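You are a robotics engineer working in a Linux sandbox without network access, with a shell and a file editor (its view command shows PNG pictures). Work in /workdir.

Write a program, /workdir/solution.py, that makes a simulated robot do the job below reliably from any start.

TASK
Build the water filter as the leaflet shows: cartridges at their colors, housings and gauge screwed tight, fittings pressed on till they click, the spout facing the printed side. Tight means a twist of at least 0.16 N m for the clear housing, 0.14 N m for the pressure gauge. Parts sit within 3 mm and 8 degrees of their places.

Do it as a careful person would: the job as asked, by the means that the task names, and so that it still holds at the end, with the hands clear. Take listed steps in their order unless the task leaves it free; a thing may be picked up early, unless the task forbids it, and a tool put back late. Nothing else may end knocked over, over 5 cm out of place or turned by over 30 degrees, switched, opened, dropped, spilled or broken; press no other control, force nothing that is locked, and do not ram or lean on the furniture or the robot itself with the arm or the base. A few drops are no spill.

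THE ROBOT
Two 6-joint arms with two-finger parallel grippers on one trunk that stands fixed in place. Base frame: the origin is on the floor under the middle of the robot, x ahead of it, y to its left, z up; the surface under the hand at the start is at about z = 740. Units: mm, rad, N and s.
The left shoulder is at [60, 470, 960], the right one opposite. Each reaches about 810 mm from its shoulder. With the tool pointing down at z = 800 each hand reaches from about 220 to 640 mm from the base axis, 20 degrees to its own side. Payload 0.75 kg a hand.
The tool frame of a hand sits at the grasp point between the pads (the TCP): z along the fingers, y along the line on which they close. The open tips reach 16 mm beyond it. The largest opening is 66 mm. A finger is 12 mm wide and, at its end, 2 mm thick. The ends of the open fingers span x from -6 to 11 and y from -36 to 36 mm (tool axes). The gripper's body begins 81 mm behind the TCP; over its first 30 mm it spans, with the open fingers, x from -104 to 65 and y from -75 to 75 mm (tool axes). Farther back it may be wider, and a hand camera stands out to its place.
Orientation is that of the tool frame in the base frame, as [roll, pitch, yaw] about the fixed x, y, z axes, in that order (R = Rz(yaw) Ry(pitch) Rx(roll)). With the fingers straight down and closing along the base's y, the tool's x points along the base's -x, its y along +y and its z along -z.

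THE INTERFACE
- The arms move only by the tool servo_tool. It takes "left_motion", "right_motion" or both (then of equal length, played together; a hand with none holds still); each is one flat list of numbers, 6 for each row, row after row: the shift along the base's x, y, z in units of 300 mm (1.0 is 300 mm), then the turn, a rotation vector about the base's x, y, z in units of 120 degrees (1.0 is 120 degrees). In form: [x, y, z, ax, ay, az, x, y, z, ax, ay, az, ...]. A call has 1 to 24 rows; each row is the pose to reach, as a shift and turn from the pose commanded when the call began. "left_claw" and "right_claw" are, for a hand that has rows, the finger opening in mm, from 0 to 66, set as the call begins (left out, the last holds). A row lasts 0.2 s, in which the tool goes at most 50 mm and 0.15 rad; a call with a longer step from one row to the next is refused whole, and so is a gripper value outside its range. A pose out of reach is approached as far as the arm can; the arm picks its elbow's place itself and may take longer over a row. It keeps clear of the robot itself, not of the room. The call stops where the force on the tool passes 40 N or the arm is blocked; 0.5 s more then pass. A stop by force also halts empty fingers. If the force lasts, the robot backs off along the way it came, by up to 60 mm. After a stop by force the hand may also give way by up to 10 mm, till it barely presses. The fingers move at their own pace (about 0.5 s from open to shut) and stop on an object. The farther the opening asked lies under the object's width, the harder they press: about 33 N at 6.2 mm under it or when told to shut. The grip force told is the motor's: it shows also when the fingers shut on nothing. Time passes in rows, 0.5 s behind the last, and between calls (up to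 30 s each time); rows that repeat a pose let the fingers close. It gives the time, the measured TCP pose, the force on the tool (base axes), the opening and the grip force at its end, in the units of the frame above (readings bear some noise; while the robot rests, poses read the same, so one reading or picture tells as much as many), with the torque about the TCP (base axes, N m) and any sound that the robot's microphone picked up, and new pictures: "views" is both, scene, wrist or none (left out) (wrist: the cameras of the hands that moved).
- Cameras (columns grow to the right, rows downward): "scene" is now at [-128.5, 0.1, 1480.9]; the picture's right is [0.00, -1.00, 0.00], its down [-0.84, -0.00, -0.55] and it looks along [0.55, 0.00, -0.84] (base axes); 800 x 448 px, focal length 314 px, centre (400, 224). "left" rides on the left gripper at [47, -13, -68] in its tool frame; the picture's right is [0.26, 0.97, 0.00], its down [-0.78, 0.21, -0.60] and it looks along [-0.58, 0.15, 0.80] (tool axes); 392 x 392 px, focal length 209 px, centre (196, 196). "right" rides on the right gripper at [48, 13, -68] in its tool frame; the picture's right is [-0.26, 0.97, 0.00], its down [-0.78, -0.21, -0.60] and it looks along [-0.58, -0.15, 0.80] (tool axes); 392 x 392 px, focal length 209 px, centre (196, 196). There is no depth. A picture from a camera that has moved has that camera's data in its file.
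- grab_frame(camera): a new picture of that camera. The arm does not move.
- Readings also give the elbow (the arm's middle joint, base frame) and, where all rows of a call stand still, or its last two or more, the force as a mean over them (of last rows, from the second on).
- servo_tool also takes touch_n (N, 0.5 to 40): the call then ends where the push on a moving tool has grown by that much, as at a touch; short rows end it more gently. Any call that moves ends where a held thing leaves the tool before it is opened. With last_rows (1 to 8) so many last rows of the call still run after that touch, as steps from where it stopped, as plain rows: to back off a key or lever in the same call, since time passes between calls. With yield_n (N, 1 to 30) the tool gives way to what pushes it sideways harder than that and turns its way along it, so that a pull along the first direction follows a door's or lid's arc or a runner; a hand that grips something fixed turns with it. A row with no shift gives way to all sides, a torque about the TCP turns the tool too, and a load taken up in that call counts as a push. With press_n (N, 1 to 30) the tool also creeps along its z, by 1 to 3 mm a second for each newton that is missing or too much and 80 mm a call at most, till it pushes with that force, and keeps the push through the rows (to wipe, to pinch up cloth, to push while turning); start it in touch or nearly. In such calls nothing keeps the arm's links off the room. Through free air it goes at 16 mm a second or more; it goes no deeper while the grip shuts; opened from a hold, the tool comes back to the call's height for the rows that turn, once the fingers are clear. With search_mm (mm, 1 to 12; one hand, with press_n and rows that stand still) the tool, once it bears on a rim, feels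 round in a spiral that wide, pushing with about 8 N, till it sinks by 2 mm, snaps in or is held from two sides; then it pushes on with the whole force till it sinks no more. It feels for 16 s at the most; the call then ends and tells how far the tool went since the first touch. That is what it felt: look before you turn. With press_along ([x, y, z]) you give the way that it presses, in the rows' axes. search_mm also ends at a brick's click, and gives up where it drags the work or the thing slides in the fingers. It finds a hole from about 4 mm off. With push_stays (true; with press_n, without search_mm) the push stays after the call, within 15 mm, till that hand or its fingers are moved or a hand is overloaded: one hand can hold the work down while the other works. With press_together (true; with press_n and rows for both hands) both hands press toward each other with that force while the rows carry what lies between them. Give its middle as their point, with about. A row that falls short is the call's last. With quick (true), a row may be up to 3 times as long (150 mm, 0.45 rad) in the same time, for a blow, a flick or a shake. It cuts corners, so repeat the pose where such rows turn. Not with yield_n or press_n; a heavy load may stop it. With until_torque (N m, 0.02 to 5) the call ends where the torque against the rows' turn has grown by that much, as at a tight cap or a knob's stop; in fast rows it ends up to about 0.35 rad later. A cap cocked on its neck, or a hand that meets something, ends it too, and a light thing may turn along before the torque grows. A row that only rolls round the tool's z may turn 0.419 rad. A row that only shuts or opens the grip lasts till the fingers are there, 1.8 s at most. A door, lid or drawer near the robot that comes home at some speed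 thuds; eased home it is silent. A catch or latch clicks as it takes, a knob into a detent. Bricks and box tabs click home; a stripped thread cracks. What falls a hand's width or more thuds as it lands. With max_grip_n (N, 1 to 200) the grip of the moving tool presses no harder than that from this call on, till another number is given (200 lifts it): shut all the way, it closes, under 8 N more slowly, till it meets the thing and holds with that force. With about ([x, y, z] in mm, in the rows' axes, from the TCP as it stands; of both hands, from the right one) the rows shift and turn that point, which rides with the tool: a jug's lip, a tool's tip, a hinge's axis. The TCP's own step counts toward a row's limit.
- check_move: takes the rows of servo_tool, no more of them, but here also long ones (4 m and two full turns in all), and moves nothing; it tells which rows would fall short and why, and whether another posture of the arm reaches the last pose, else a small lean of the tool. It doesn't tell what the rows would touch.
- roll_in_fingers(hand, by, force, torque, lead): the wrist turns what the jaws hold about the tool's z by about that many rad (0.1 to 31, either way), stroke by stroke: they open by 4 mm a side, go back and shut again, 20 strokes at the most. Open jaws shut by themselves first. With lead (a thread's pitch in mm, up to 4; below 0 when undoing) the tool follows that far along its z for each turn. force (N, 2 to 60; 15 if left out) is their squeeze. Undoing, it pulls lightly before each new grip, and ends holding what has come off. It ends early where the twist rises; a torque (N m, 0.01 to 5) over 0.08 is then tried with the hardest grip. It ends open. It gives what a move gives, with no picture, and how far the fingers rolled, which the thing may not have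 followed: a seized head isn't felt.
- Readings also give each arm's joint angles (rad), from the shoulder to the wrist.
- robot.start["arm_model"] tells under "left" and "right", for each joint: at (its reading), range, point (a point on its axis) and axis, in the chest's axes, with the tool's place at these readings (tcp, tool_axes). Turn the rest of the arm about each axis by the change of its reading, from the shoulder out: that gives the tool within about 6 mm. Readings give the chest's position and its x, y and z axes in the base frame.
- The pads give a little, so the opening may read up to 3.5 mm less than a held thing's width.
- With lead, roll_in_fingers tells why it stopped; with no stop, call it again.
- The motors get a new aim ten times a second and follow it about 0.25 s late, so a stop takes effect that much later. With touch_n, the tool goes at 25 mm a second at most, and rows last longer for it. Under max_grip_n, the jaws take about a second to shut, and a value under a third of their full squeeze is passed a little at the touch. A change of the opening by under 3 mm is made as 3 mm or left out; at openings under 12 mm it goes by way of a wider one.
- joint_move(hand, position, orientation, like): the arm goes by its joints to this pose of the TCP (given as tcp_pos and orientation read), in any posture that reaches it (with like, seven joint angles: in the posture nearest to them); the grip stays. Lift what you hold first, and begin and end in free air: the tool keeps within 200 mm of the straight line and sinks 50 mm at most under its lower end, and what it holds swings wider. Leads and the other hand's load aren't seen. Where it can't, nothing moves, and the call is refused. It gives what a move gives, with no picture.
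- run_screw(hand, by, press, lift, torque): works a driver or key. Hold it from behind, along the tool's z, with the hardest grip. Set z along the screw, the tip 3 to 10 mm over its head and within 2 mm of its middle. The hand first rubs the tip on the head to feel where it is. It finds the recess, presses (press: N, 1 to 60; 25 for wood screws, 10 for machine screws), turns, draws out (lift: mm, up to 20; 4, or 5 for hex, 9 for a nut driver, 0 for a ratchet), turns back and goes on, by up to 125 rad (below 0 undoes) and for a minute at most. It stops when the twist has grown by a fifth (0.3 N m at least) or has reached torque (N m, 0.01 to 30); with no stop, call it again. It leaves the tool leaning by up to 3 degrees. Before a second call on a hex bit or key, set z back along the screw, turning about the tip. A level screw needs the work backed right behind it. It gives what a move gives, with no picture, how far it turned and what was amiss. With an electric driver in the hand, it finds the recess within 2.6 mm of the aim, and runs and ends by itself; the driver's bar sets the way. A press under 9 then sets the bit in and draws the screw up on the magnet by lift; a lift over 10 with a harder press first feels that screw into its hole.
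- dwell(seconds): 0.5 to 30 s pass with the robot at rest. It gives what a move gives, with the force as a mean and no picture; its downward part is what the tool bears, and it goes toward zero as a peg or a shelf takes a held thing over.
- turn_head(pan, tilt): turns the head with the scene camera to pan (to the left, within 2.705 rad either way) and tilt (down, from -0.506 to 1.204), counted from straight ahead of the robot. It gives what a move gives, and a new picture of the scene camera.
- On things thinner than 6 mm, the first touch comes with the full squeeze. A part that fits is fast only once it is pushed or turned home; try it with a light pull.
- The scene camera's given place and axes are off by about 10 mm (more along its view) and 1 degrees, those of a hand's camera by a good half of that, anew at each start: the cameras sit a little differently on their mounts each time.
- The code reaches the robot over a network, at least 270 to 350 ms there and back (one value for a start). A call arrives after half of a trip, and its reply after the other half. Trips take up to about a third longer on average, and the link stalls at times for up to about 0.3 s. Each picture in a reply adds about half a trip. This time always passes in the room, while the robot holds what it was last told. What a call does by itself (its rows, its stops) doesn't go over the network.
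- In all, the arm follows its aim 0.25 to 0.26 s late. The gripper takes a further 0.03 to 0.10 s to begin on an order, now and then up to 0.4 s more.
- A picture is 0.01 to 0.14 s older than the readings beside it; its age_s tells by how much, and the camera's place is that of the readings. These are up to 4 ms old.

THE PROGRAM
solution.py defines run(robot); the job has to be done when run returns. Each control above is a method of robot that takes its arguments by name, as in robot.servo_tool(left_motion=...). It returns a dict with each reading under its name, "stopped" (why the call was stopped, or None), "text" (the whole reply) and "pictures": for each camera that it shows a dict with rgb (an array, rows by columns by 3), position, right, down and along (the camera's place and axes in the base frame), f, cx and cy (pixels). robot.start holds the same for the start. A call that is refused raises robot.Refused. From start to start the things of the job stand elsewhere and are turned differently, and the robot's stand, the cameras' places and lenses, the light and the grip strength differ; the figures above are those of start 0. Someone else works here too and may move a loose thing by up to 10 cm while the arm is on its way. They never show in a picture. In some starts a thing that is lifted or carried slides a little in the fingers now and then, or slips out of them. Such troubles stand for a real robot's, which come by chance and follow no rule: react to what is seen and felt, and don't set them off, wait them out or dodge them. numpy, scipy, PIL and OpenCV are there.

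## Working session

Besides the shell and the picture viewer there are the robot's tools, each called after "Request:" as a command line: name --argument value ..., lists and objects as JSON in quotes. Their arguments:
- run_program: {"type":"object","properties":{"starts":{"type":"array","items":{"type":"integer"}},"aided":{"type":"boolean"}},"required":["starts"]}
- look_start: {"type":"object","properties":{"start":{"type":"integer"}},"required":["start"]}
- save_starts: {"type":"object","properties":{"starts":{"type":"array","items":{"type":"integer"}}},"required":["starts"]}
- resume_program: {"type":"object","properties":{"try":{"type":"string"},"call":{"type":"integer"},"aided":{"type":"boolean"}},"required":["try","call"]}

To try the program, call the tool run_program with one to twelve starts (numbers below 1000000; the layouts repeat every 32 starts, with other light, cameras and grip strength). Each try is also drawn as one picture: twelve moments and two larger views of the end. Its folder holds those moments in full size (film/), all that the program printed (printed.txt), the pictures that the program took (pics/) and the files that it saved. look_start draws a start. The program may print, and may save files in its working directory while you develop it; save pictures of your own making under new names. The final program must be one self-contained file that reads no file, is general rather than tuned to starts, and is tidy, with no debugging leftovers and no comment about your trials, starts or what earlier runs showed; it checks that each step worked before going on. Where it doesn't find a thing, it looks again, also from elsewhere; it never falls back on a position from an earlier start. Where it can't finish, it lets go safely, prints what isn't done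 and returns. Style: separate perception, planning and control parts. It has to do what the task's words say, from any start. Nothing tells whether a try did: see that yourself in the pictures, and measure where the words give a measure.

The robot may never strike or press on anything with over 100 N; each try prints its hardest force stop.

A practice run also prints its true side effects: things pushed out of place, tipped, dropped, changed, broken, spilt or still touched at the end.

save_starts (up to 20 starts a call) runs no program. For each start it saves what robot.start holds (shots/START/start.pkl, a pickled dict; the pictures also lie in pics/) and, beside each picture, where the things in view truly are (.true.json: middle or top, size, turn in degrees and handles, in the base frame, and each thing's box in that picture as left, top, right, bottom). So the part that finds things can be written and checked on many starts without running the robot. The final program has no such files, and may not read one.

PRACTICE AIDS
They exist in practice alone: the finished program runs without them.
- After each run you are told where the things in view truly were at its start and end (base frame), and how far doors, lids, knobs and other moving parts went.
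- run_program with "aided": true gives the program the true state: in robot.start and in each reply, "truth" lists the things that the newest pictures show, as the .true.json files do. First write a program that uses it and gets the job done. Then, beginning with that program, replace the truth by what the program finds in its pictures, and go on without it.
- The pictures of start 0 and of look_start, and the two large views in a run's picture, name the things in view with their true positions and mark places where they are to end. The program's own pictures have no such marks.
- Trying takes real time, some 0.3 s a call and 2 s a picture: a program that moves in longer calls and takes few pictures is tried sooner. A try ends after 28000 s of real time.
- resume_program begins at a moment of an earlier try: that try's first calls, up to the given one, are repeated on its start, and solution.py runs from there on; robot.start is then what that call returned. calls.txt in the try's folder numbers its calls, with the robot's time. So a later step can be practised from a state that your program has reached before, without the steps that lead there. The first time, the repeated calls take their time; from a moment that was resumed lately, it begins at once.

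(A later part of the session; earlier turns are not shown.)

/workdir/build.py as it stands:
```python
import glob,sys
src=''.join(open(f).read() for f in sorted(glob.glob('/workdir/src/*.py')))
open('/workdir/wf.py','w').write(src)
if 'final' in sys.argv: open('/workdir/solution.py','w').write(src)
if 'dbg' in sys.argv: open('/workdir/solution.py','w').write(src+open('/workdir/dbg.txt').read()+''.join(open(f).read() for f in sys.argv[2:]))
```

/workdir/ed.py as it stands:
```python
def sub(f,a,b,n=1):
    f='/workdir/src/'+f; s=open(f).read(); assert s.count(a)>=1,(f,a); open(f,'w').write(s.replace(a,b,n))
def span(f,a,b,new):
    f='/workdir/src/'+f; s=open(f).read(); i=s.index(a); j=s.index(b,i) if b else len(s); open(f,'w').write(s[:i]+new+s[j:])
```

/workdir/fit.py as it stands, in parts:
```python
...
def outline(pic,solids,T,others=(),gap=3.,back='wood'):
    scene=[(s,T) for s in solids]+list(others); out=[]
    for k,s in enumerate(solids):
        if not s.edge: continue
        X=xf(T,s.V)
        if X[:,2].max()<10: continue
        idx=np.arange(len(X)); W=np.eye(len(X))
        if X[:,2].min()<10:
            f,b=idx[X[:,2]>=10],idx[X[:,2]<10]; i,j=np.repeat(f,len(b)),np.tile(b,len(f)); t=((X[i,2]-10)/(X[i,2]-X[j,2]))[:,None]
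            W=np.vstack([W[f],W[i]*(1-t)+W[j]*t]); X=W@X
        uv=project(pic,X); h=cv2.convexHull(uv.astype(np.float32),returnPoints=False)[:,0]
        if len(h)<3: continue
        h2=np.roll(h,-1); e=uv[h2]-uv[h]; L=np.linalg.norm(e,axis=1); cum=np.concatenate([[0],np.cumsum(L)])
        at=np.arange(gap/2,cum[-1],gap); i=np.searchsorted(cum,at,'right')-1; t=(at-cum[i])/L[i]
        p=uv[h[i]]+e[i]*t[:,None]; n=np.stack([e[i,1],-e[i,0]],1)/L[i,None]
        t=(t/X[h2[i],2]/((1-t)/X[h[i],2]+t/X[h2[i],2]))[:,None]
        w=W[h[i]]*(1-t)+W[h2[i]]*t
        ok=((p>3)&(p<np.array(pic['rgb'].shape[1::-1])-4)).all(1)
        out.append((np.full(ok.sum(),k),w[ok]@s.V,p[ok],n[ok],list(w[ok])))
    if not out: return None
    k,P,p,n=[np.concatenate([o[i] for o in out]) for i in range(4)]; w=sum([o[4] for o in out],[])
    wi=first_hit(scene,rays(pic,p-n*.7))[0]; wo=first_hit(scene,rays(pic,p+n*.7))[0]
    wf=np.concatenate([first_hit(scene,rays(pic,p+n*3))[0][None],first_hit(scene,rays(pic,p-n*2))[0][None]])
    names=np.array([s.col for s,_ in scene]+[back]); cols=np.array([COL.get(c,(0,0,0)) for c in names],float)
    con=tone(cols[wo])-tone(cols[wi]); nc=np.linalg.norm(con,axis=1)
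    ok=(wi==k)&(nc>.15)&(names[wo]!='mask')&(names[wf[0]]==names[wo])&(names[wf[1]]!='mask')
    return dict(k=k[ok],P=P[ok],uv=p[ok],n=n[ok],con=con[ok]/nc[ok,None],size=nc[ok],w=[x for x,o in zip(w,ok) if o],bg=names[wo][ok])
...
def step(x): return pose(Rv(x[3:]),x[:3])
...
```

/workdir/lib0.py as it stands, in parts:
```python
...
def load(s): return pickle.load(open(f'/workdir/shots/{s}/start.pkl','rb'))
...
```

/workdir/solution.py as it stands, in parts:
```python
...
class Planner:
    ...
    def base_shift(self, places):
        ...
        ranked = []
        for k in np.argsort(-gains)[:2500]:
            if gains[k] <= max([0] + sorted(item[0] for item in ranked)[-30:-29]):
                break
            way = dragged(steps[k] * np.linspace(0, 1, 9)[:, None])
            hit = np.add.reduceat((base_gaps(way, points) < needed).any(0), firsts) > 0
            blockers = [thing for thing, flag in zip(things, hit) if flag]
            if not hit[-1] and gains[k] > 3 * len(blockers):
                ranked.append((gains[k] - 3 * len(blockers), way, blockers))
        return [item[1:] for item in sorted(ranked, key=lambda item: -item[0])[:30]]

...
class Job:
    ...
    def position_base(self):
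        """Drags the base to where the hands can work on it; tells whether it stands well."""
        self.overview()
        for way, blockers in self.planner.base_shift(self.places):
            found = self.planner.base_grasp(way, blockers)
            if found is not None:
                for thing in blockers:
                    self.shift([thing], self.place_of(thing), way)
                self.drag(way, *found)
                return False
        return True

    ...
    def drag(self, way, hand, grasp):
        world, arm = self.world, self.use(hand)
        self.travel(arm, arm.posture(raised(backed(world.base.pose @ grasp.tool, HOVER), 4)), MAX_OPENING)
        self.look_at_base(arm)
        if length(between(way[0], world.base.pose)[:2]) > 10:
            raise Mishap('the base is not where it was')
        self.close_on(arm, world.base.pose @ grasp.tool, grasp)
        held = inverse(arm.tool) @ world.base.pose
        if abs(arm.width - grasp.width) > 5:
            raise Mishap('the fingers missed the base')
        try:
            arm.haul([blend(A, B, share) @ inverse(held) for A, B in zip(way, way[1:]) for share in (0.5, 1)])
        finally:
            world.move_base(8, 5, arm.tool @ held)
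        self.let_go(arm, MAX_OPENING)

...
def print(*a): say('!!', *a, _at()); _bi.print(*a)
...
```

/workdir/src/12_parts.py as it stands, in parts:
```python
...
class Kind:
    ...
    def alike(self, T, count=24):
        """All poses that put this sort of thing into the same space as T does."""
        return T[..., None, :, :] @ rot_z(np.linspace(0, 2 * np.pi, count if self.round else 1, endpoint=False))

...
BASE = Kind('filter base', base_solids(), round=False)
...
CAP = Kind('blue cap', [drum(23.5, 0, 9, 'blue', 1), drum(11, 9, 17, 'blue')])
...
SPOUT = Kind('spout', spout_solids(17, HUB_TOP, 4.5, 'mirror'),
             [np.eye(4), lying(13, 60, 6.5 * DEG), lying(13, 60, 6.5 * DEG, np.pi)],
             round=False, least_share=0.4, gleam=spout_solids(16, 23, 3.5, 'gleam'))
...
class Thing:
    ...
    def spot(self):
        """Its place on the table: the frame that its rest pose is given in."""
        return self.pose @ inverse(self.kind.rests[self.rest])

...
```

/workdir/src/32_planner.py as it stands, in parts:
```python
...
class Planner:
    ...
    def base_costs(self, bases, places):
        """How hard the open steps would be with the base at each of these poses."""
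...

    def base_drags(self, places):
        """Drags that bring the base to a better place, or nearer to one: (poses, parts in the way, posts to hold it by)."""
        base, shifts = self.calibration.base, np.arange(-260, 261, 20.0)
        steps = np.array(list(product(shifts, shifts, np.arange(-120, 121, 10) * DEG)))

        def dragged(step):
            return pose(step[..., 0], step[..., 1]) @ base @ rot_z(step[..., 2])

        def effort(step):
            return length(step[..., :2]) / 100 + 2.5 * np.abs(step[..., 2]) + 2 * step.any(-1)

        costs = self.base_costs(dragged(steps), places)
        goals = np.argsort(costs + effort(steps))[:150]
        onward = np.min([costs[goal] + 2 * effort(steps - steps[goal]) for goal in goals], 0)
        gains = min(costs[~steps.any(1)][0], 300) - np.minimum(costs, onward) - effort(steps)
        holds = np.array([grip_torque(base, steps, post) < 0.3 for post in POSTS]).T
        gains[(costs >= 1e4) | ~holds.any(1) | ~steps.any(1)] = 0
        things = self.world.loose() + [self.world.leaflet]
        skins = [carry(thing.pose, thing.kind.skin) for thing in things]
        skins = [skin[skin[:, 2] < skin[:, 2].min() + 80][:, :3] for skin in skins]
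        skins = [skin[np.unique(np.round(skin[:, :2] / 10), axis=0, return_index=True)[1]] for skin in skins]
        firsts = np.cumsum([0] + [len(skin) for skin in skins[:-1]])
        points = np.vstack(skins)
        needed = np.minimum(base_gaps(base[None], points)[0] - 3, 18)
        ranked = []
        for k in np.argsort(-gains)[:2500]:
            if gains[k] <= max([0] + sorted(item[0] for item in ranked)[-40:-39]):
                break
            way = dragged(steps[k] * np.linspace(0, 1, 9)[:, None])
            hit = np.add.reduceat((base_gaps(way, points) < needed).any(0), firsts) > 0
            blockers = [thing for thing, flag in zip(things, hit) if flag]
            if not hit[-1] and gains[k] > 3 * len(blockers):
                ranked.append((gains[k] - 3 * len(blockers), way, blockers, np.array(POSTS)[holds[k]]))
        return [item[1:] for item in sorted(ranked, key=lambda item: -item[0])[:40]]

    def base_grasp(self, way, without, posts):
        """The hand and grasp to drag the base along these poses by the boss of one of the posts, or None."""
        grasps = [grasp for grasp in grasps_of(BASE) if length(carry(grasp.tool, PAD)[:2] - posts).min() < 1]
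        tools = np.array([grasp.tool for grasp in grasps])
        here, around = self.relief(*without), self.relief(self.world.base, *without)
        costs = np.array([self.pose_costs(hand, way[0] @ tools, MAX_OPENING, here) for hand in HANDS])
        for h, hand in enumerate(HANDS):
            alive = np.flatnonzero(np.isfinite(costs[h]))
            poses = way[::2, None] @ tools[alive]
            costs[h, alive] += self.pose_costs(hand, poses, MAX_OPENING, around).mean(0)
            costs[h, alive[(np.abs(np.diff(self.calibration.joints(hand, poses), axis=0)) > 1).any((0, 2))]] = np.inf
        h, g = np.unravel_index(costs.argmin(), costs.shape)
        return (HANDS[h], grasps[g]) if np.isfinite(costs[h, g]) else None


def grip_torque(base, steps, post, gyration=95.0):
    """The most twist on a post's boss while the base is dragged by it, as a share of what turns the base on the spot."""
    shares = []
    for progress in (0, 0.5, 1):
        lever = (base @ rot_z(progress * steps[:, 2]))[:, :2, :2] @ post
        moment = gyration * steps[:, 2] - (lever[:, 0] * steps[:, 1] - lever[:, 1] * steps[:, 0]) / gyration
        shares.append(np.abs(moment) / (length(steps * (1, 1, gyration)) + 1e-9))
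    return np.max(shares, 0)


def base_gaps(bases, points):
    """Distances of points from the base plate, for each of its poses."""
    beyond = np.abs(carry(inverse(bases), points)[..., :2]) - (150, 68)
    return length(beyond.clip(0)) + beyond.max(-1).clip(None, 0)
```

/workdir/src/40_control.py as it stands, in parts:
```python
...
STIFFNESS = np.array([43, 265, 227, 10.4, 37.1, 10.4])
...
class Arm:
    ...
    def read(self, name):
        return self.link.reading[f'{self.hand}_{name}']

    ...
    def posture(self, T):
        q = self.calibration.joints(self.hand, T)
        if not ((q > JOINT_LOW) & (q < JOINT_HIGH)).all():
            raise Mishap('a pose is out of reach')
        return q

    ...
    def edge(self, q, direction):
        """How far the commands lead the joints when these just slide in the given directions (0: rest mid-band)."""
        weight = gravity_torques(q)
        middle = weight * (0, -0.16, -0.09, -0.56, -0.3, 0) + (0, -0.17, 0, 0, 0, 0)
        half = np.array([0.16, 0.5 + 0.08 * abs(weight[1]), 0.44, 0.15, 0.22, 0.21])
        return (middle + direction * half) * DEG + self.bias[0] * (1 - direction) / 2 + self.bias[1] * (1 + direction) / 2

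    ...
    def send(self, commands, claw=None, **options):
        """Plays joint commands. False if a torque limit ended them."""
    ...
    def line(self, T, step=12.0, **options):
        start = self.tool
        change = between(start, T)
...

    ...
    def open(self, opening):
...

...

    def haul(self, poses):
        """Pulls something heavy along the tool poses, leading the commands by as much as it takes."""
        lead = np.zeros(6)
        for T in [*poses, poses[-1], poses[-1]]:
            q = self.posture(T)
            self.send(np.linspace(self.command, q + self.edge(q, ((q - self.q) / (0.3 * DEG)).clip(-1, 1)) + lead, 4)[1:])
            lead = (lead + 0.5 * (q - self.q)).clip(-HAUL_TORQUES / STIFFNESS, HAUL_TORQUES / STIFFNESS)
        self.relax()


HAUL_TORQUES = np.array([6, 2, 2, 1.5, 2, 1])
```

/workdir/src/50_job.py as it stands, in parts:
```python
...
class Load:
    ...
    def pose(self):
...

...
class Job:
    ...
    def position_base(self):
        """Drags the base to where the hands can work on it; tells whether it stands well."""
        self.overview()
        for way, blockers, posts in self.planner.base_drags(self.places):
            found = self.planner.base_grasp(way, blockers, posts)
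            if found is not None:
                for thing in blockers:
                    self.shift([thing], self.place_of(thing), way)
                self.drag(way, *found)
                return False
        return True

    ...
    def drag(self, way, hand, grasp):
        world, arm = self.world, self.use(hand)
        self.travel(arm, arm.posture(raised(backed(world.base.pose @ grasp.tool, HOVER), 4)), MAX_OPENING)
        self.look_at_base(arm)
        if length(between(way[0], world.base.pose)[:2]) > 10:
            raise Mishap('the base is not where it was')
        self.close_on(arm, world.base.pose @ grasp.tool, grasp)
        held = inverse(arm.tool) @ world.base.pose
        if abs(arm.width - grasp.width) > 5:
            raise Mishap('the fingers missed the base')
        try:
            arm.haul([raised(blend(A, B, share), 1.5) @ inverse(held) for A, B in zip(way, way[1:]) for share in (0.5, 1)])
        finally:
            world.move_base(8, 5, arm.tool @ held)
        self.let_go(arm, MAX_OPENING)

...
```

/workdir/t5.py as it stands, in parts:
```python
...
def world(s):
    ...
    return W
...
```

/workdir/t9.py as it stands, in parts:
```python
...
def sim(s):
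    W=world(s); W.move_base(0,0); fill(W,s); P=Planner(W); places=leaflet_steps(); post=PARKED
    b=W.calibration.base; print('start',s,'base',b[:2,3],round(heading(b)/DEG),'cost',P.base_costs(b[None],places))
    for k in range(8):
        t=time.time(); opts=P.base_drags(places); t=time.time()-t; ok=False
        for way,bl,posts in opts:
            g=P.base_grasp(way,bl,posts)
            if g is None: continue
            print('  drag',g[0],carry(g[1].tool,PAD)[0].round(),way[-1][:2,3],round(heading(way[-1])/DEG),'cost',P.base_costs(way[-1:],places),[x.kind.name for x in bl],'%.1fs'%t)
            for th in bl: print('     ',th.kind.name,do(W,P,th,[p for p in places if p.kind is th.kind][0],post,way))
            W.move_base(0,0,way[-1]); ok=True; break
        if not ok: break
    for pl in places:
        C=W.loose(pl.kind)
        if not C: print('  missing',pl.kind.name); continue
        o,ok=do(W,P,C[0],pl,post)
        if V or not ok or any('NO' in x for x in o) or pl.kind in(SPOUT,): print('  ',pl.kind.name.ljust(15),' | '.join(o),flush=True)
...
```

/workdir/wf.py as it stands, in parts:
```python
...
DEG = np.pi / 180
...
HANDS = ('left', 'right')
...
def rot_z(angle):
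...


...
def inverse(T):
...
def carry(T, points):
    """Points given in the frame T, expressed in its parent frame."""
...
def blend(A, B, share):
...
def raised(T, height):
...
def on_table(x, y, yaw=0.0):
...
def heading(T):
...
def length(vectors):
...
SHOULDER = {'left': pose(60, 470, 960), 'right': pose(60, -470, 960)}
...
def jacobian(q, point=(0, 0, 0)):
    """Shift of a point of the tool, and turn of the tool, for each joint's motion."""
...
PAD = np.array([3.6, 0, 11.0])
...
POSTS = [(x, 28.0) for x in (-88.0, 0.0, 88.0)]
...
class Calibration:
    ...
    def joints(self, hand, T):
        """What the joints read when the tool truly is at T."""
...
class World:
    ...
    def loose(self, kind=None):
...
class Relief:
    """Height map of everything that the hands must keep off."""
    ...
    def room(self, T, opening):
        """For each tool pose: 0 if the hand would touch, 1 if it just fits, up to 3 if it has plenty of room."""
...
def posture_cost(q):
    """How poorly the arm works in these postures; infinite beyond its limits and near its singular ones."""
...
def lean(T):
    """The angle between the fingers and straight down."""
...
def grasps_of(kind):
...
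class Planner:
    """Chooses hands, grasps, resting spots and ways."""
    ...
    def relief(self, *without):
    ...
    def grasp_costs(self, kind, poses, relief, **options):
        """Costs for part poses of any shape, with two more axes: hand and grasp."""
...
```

```bash
cd /workdir && python3 - <<'E'
from ed import *
span('32_planner.py',"    def base_drags(","        things = self.world.loose() + [",'''    def base_drags(self, places):
        """Ways to drag the base to a better place: (poses on the way, parts that are in the way), best first."""
        base, shifts = self.calibration.base, np.arange(-260, 261, 20.0)
        steps = np.array(list(product(shifts, shifts, np.arange(-120, 121, 10) * DEG)))
        pivot = carry(base, (*POSTS[1], 0))

        def dragged(step):
            return pose(*pivot) @ pose(step[..., 0], step[..., 1]) @ rot_z(step[..., 2]) @ pose(*-pivot) @ base

        gains = min(self.base_costs(base[None], places)[0], 300) - self.base_costs(dragged(steps), places) - (
            3 + length(steps[:, :2]) / 100 + 1.5 * np.abs(steps[:, 2]))
''')
sub('32_planner.py',"way, blockers, np.array(POSTS)[holds[k]]))","way, blockers))")
span('32_planner.py',"    def base_grasp(","        tools = np.array([grasp.tool for grasp in grasps])\n        here",'''    def base_grasp(self, way, without):
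        """The hand and grasp to drag the base along these poses, or None."""
        grasps = grasps_of(BASE)
''')
sub('32_planner.py',"MAX_OPENING, here) for hand in HANDS])","MAX_OPENING, here) for hand in HANDS])\n        costs += np.abs(carry(tools, PAD)[:, 0]) / 40")
span('32_planner.py',"def grip_torque(","def base_gaps(","")
sub('50_job.py',"for way, blockers, posts in","for way, blockers in")
sub('50_job.py',"base_grasp(way, blockers, posts)","base_grasp(way, blockers)")
sub('50_job.py',"raised(blend(A, B, share), 1.5) @ inverse(held) for A, B in zip(way, way[1:]) for share in (0.5, 1)])","blend(A, B, share) @ inverse(held) for A, B in zip(way, way[1:]) for share in (0.5, 1)])")
span('40_control.py',"    def haul(",None,'''    def haul(self, poses):
        """Pulls something heavy along the tool poses, taking most of its weight off the table meanwhile."""
        start, lead = self.tool, jacobian(self.q, PAD)[:3].T @ (0, 0, 5) / 1000 / STIFFNESS
        for T in raised(np.array([start, start, *poses, poses[-1]]), 2):
            q = self.posture(T)
            self.send(np.linspace(self.command, q + self.edge(q, ((q - self.q) / (0.3 * DEG)).clip(-1, 1)) + lead, 4)[1:])
            lead = (lead + 0.5 * (q - self.q)).clip(-HAUL_TORQUES / STIFFNESS, HAUL_TORQUES / STIFFNESS)
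        self.line(poses[-1])


HAUL_TORQUES = np.array([5, 4, 3, 1.5, 2, 1])
''')
s=open('t9.py').read()
s=s.replace("for way,bl,posts in opts:","for way,bl in opts:").replace("P.base_grasp(way,bl,posts)","P.base_grasp(way,bl)").replace("range(8)","range(4)")
open('t9.py','w').write(s)
E
(python3 t9.py q 0 1 2 3 4 5 6 > v/o1.txt 2>&1 &) ; sleep 2; python3 t9.py q 7 8 9 10 11 12 13 > v/o2.txt 2>&1; sleep 10; cat v/o1.txt v/o2.txt | cut -c1-200 | grep -v "^      .*True)$"
```

```text
start 0 base [436.98  56.94] -90 cost [57.98]
  drag left 0.0 [438.66 146.52] -110 cost [11.68] [] 2.3s
   spout           r c9.8 z14 lean43>54 rNone (1s)
start 1 base [474.52 -20.44] 90 cost [66.35]
  drag right 0.0 [374.52 -20.44] 90 cost [13.6] ['green flow knob', 'inlet elbow', 'rubber seal'] 1.8s
   blue cap        NONE
   spout           r c18.1 z14 lean41>54 r0 (1s) | r c12.9 z15 lean45>45 r0 (1s) | l c5.6 z15 lean45>45 rNone (1s)
start 2 base [485.15  24.99] -12 cost [200.66]
  drag left 0.0 [394.79  37.36] 58 cost [9.85] ['inlet elbow', 'rubber seal'] 1.9s
   clear housing   NONE
   clear housing   NONE
   spout           NONE
start 3 base [426.57 -39.67] 175 cost [142.67]
  drag right 0.0 [349.83  20.79] 65 cost [6.72] ['blue cap', 'inlet elbow'] 2.6s
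   spout           r c16.5 z14 lean41>54 r0 (1s) | r c10.9 z15 lean45>45 r0 (1s) | l c5.9 z15 lean45>45 rNone (1s)
start 4 base [522.18 123.13] -92 cost [80.87]
  drag left 0.0 [506.52 216.96] -122 cost [12.14] ['orange cartridge'] 1.9s
   spout           r c9.7 z15 lean11>11 r1 (1s) | l c7.2 z14 lean41>54 rNone (1s)
start 5 base [494.54 155.95] 88 cost [48.71]
  drag left 0.0 [474.26 280.82] 98 cost [6.06] ['blue cap'] 2.1s
   spout           r c9.7 z15 lean3>3 r1 (1s) | l c7.3 z14 lean41>54 rNone (1s)
start 6 base [371.28 -16.61] 120 cost [17.13]
  drag right 0.0 [368.63  -8.62] 50 cost [7.31] [] 2.1s
   spout           r c17.7 z14 lean41>54 r0 (1s) | r c12.9 z15 lean45>45 r0 (1s) | l c7.1 z15 lean45>45 rNone (1s)
start 7 base [407.11  -3.07] -90 cost [37.81]
  drag right 0.0 [367.11 -43.07] -90 cost [14.64] ['clear housing'] 2.5s
   rubber seal     NONE
   spout           r c7.5 z14 lean41>54 rNone (1s)
start 8 base [488.4   49.22] 69 cost [82.9]
  drag left 0.0 [366.24  24.84] 59 cost [4.41] [] 1.8s
   spout           r c17.2 z14 lean41>54 r0 (1s) | l c10.7 z15 lean45>45 r0 (1s) | l c5.4 z15 lean45>45 rNone (1s)
start 9 base [498.96  -8.32] -176 cost [225.84]
  drag left 0.0 [388.62 120.69] 84 cost [17.22] ['blue cap'] 2.7s
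   inlet elbow     NONE
  missing spout
start 10 base [442.68   0.31] 106 cost [64.36]
  drag left 0.0 [381.43  61.2 ] 66 cost [12.5] [] 1.9s
   blue cap        NONE
   spout           r c20.3 z14 lean41>54 r0 NOR2 (1s) | l c11.4 z15 lean45>45 r0 (1s) | l c5.4 z15 lean45>45 rNone (1s)
start 11 base [440.63  -2.58] -88 cost [48.79]
  drag left 0.0 [382.71 187.92] -68 cost [10.52] ['orange cartridge', 'blue cap'] 2.2s
   spout           NONE
start 12 base [460.23  54.56] -90 cost [70.65]
  drag left 0.0 [422. 185.] -70 cost [13.7] ['orange cartridge'] 2.1s
   spout           r c7.4 z14 lean41>54 rNone (1s)
start 13 base [506.48   0.78] -90 cost [134.14]
  drag left 0.0 [346.48 140.78] -90 cost [11.24] ['blue cap', 'rubber seal', 'rubber seal'] 1.8s
   spout           NONE
```

```bash
cd /workdir && cat > t17.py <<'E'
from t9 import *
import t9
def why(W,P,th):
    out=[]
    for name,rel in(('all',P.relief(th)),('noleaf',P.relief(th,W.leaflet)),('onlyleaf',Relief(W.leaflet.pieces)),('none',Relief([]))):
        c=P.grasp_costs(th.kind,th.kind.alike(th.pose),rel); out.append('%s %d/%.1f'%(name,np.isfinite(c).sum(),c.min()))
    print('    WHY',th.kind.name,th.spot[:2,3],round(heading(th.spot)/DEG),'rest',th.rest,out,'leafx',carry(inverse(W.leaflet.pose),th.spot[:3,3])[:2])
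od=t9.do
def do(W,P,th,pl,post,keep=None):
    if th.kind is SPOUT: print('    spout at',th.spot[:2,3],round(heading(th.spot)/DEG),'rest',th.rest)
    o,ok=od(W,P,th,pl,post,keep)
    if not ok: why(W,P,th)
    return o,ok
t9.do=do; t9.V=False
for s in sys.argv[1:]: t9.sim(int(s))
E
(python3 t17.py 1 2 3 7 8 > v/o1.txt 2>&1 &) ; sleep 2; python3 t17.py 9 10 11 13 6 > v/o2.txt 2>&1; sleep 10; cat v/o1.txt v/o2.txt | cut -c1-200 | grep "WHY\|spout at\|^start"
```

```text
start 1 base [474.52 -20.44] 90 cost [66.35]
    WHY blue cap [619.49  15.04] 0 rest 0 ['all 0/inf', 'noleaf 0/inf', 'onlyleaf 0/inf', 'none 0/inf'] leafx [-115.53 -118.24]
    spout at [ 443.4  -357.82] 117 rest 1
start 2 base [485.15  24.99] -12 cost [200.66]
    WHY clear housing [ 706.77 -162.3 ] 140 rest 1 ['all 0/inf', 'noleaf 0/inf', 'onlyleaf 0/inf', 'none 0/inf'] leafx [ -18.82 -299.21]
    WHY clear housing [ 706.77 -162.3 ] 140 rest 1 ['all 0/inf', 'noleaf 0/inf', 'onlyleaf 0/inf', 'none 0/inf'] leafx [ -18.82 -299.21]
    spout at [ 459.02 -296.01] 45 rest 1
    WHY spout [ 459.02 -296.01] 45 rest 1 ['all 20/0.0', 'noleaf 20/0.0', 'onlyleaf 25/0.0', 'none 25/0.0'] leafx [-271.19 -423.97]
start 3 base [426.57 -39.67] 175 cost [142.67]
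    spout at [ 359.31 -402.6 ] -126 rest 1
start 7 base [407.11  -3.07] -90 cost [37.81]
    WHY rubber seal [210. -20.] -129 rest 0 ['all 0/inf', 'noleaf 0/inf', 'onlyleaf 14/0.9', 'none 14/0.9'] leafx [-390.67  -66.51]
    spout at [ 441.35 -430.38] 72 rest 1
start 8 base [488.4   49.22] 69 cost [82.9]
    spout at [ 383.93 -287.37] 171 rest 1
start 9 base [498.96  -8.32] -176 cost [225.84]
    WHY inlet elbow [ 688.23 -178.15] -72 rest 1 ['all 0/inf', 'noleaf 0/inf', 'onlyleaf 0/inf', 'none 0/inf'] leafx [ -41.19 -205.86]
start 10 base [442.68   0.31] 106 cost [64.36]
    WHY blue cap [606.9  -25.14] 0 rest 0 ['all 0/inf', 'noleaf 0/inf', 'onlyleaf 0/inf', 'none 0/inf'] leafx [-76.06  97.08]
    spout at [ 399.1 -427. ] 180 rest 1
start 11 base [440.63  -2.58] -88 cost [48.79]
    spout at [ 891.46 -200.5 ] 135 rest 2
    WHY spout [ 891.46 -200.5 ] 135 rest 2 ['all 0/inf', 'noleaf 0/inf', 'onlyleaf 0/inf', 'none 0/inf'] leafx [ 238.77 -227.24]
start 13 base [506.48   0.78] -90 cost [134.14]
    spout at [953.59 327.75] -117 rest 1
    WHY spout [953.59 327.75] -117 rest 1 ['all 0/inf', 'noleaf 0/inf', 'onlyleaf 0/inf', 'none 0/inf'] leafx [269.32 235.73]
start 6 base [371.28 -16.61] 120 cost [17.13]
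    spout at [ 320.54 -424.77] 9 rest 1
```

```bash
cd /workdir && cat > t18.py <<'E'
from dv import *
import json
far={}
for s in range(32):
    T=[]
    for f in glob.glob(f'shots/{s}/pics/*.true.json'):
        d=json.load(open(f)); T+=d if isinstance(d,list) else d.get('things',[])
    for t in T:
        c=np.array(t['centre']); r=min(length(c[:2]-SHOULDER[h][:2,3]) for h in HANDS); far.setdefault(t['name'],{})[(s,tuple(c[:2]))]=(round(r),c[0])
for n,d in far.items(): print(n,len(d),[(k[0],v[0]) for k,v in sorted(d.items(),key=lambda kv:-kv[1][0])[:6]],'near x',[(k[0],v[1]) for k,v in sorted(d.items(),key=lambda kv:kv[1][1])[:5]], 'min r',min(v[0] for v in d.values()))
from t5 import world
W=world(1); P=Planner(W); T=on_table(619,15)
for g in grasps_of(CAP):
    X=CAP.alike(T)@g.tool; q=W.calibration.joints('left',X); print(round(lean(g.tool)/DEG),posture_cost(q).min(),Relief([]).room(X,38).max())
E
python3 t18.py | cut -c1-250
```

```text
filter base 32 [(27, 675), (23, 667), (13, 647), (26, 645), (30, 643), (9, 636)] near x [(14, np.float64(318.0)), (6, np.float64(370.0)), (24, np.float64(378.0)), (25, np.float64(378.0)), (15, np.float64(389.0))] min r 497
rubber seal 94 [(23, 683), (30, 656), (7, 627), (20, 621), (11, 610), (10, 603)] near x [(18, np.float64(206.0)), (7, np.float64(210.0)), (29, np.float64(236.0)), (18, np.float64(239.0)), (15, np.float64(254.0))] min r 221
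white cartridge 32 [(1, 654), (26, 644), (29, 637), (24, 633), (10, 628), (27, 586)] near x [(18, np.float64(338.0)), (4, np.float64(343.0)), (6, np.float64(366.0)), (14, np.float64(368.0)), (16, np.float64(370.0))] min r 300
blue centering cap 96 [(1, 724), (10, 702), (9, 697), (12, 694), (9, 674), (24, 671)] near x [(18, np.float64(214.0)), (15, np.float64(235.0)), (31, np.float64(239.0)), (7, np.float64(249.0)), (15, np.float64(249.0))] min r 216
black cartridge 32 [(27, 669), (17, 644), (9, 635), (20, 612), (5, 608), (2, 607)] near x [(3, np.float64(266.0)), (31, np.float64(305.0)), (13, np.float64(378.0)), (4, np.float64(395.0)), (7, np.float64(395.0))] min r 248
orange cartridge 32 [(23, 669), (13, 636), (27, 630), (5, 627), (0, 626), (6, 622)] near x [(19, np.float64(356.0)), (22, np.float64(375.0)), (11, np.float64(380.0)), (24, np.float64(396.0)), (30, np.float64(403.0))] min r 333
inlet elbow 32 [(19, 706), (9, 691), (17, 640), (23, 593), (28, 573), (27, 531)] near x [(18, np.float64(217.0)), (0, np.float64(235.0)), (15, np.float64(239.0)), (12, np.float64(241.0)), (7, np.float64(261.0))] min r 207
red port cap 32 [(10, 664), (15, 646), (26, 581), (27, 581), (21, 551), (4, 535)] near x [(18, np.float64(242.0)), (3, np.float64(245.0)), (20, np.float64(248.0)), (12, np.float64(260.0)), (7, np.float64(271.0))] min r 234
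green flow knob 32 [(12, 616), (27, 576), (23, 572), (5, 566), (4, 564), (1, 548)] near x [(7, np.float64(237.0)), (8, np.float64(253.0)), (14, np.float64(267.0)), (16, np.float64(267.0)), (19, np.float64(270.0))] min r 270
pressure gauge 32 [(28, 585), (1, 573), (17, 526), (5, 523), (2, 519), (21, 503)] near x [(19, np.float64(274.0)), (20, np.float64(302.0)), (29, np.float64(303.0)), (16, np.float64(304.0)), (31, np.float64(307.0))] min r 309
clear housing 66 [(2, 721), (17, 712), (21, 702), (1, 701), (28, 696), (4, 682)] near x [(19, np.float64(400.0)), (15, np.float64(423.0)), (12, np.float64(456.0)), (18, np.float64(460.0)), (26, np.float64(473.0))] min r 429
30 inf 3
20 inf 3
10 inf 3
0 inf 3
10 inf 3
20 inf 3
30 inf 3
40 inf 3
50 inf 3
60 inf 2
```

```bash
cd /workdir; ls; wc -l src/*.py
```

```text
__pycache__
adj.py
ba.py
ba2.py
basep.pkl
build.py
cal.pkl
cal2.pkl
cals.pkl
ctl.py
dbg.txt
dev.py
dv.py
ed.py
fake.py
fing.py
fit.py
fric.py
fric2.py
kin.py
kin2.py
lib0.py
mont.py
parts_ba.py
pics
runs
shots
solution.py
sp.py
src
start0
t1.py
t10.py
t11.py
t12.py
t13.py
t14.py
t15.py
t16.py
t17.py
t18.py
t2.py
t3.py
t4.py
t5.py
t6.py
t7.py
t8.py
t9.py
tab.py
v
views.pkl
wf.py
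x_only.py
   119 src/00_geometry.py
   141 src/10_models.py
   147 src/12_parts.py
   309 src/20_view.py
    91 src/22_calibration.py
   211 src/24_world.py
   136 src/30_space.py
   266 src/32_planner.py
   261 src/40_control.py
   460 src/50_job.py
  2141 total
```

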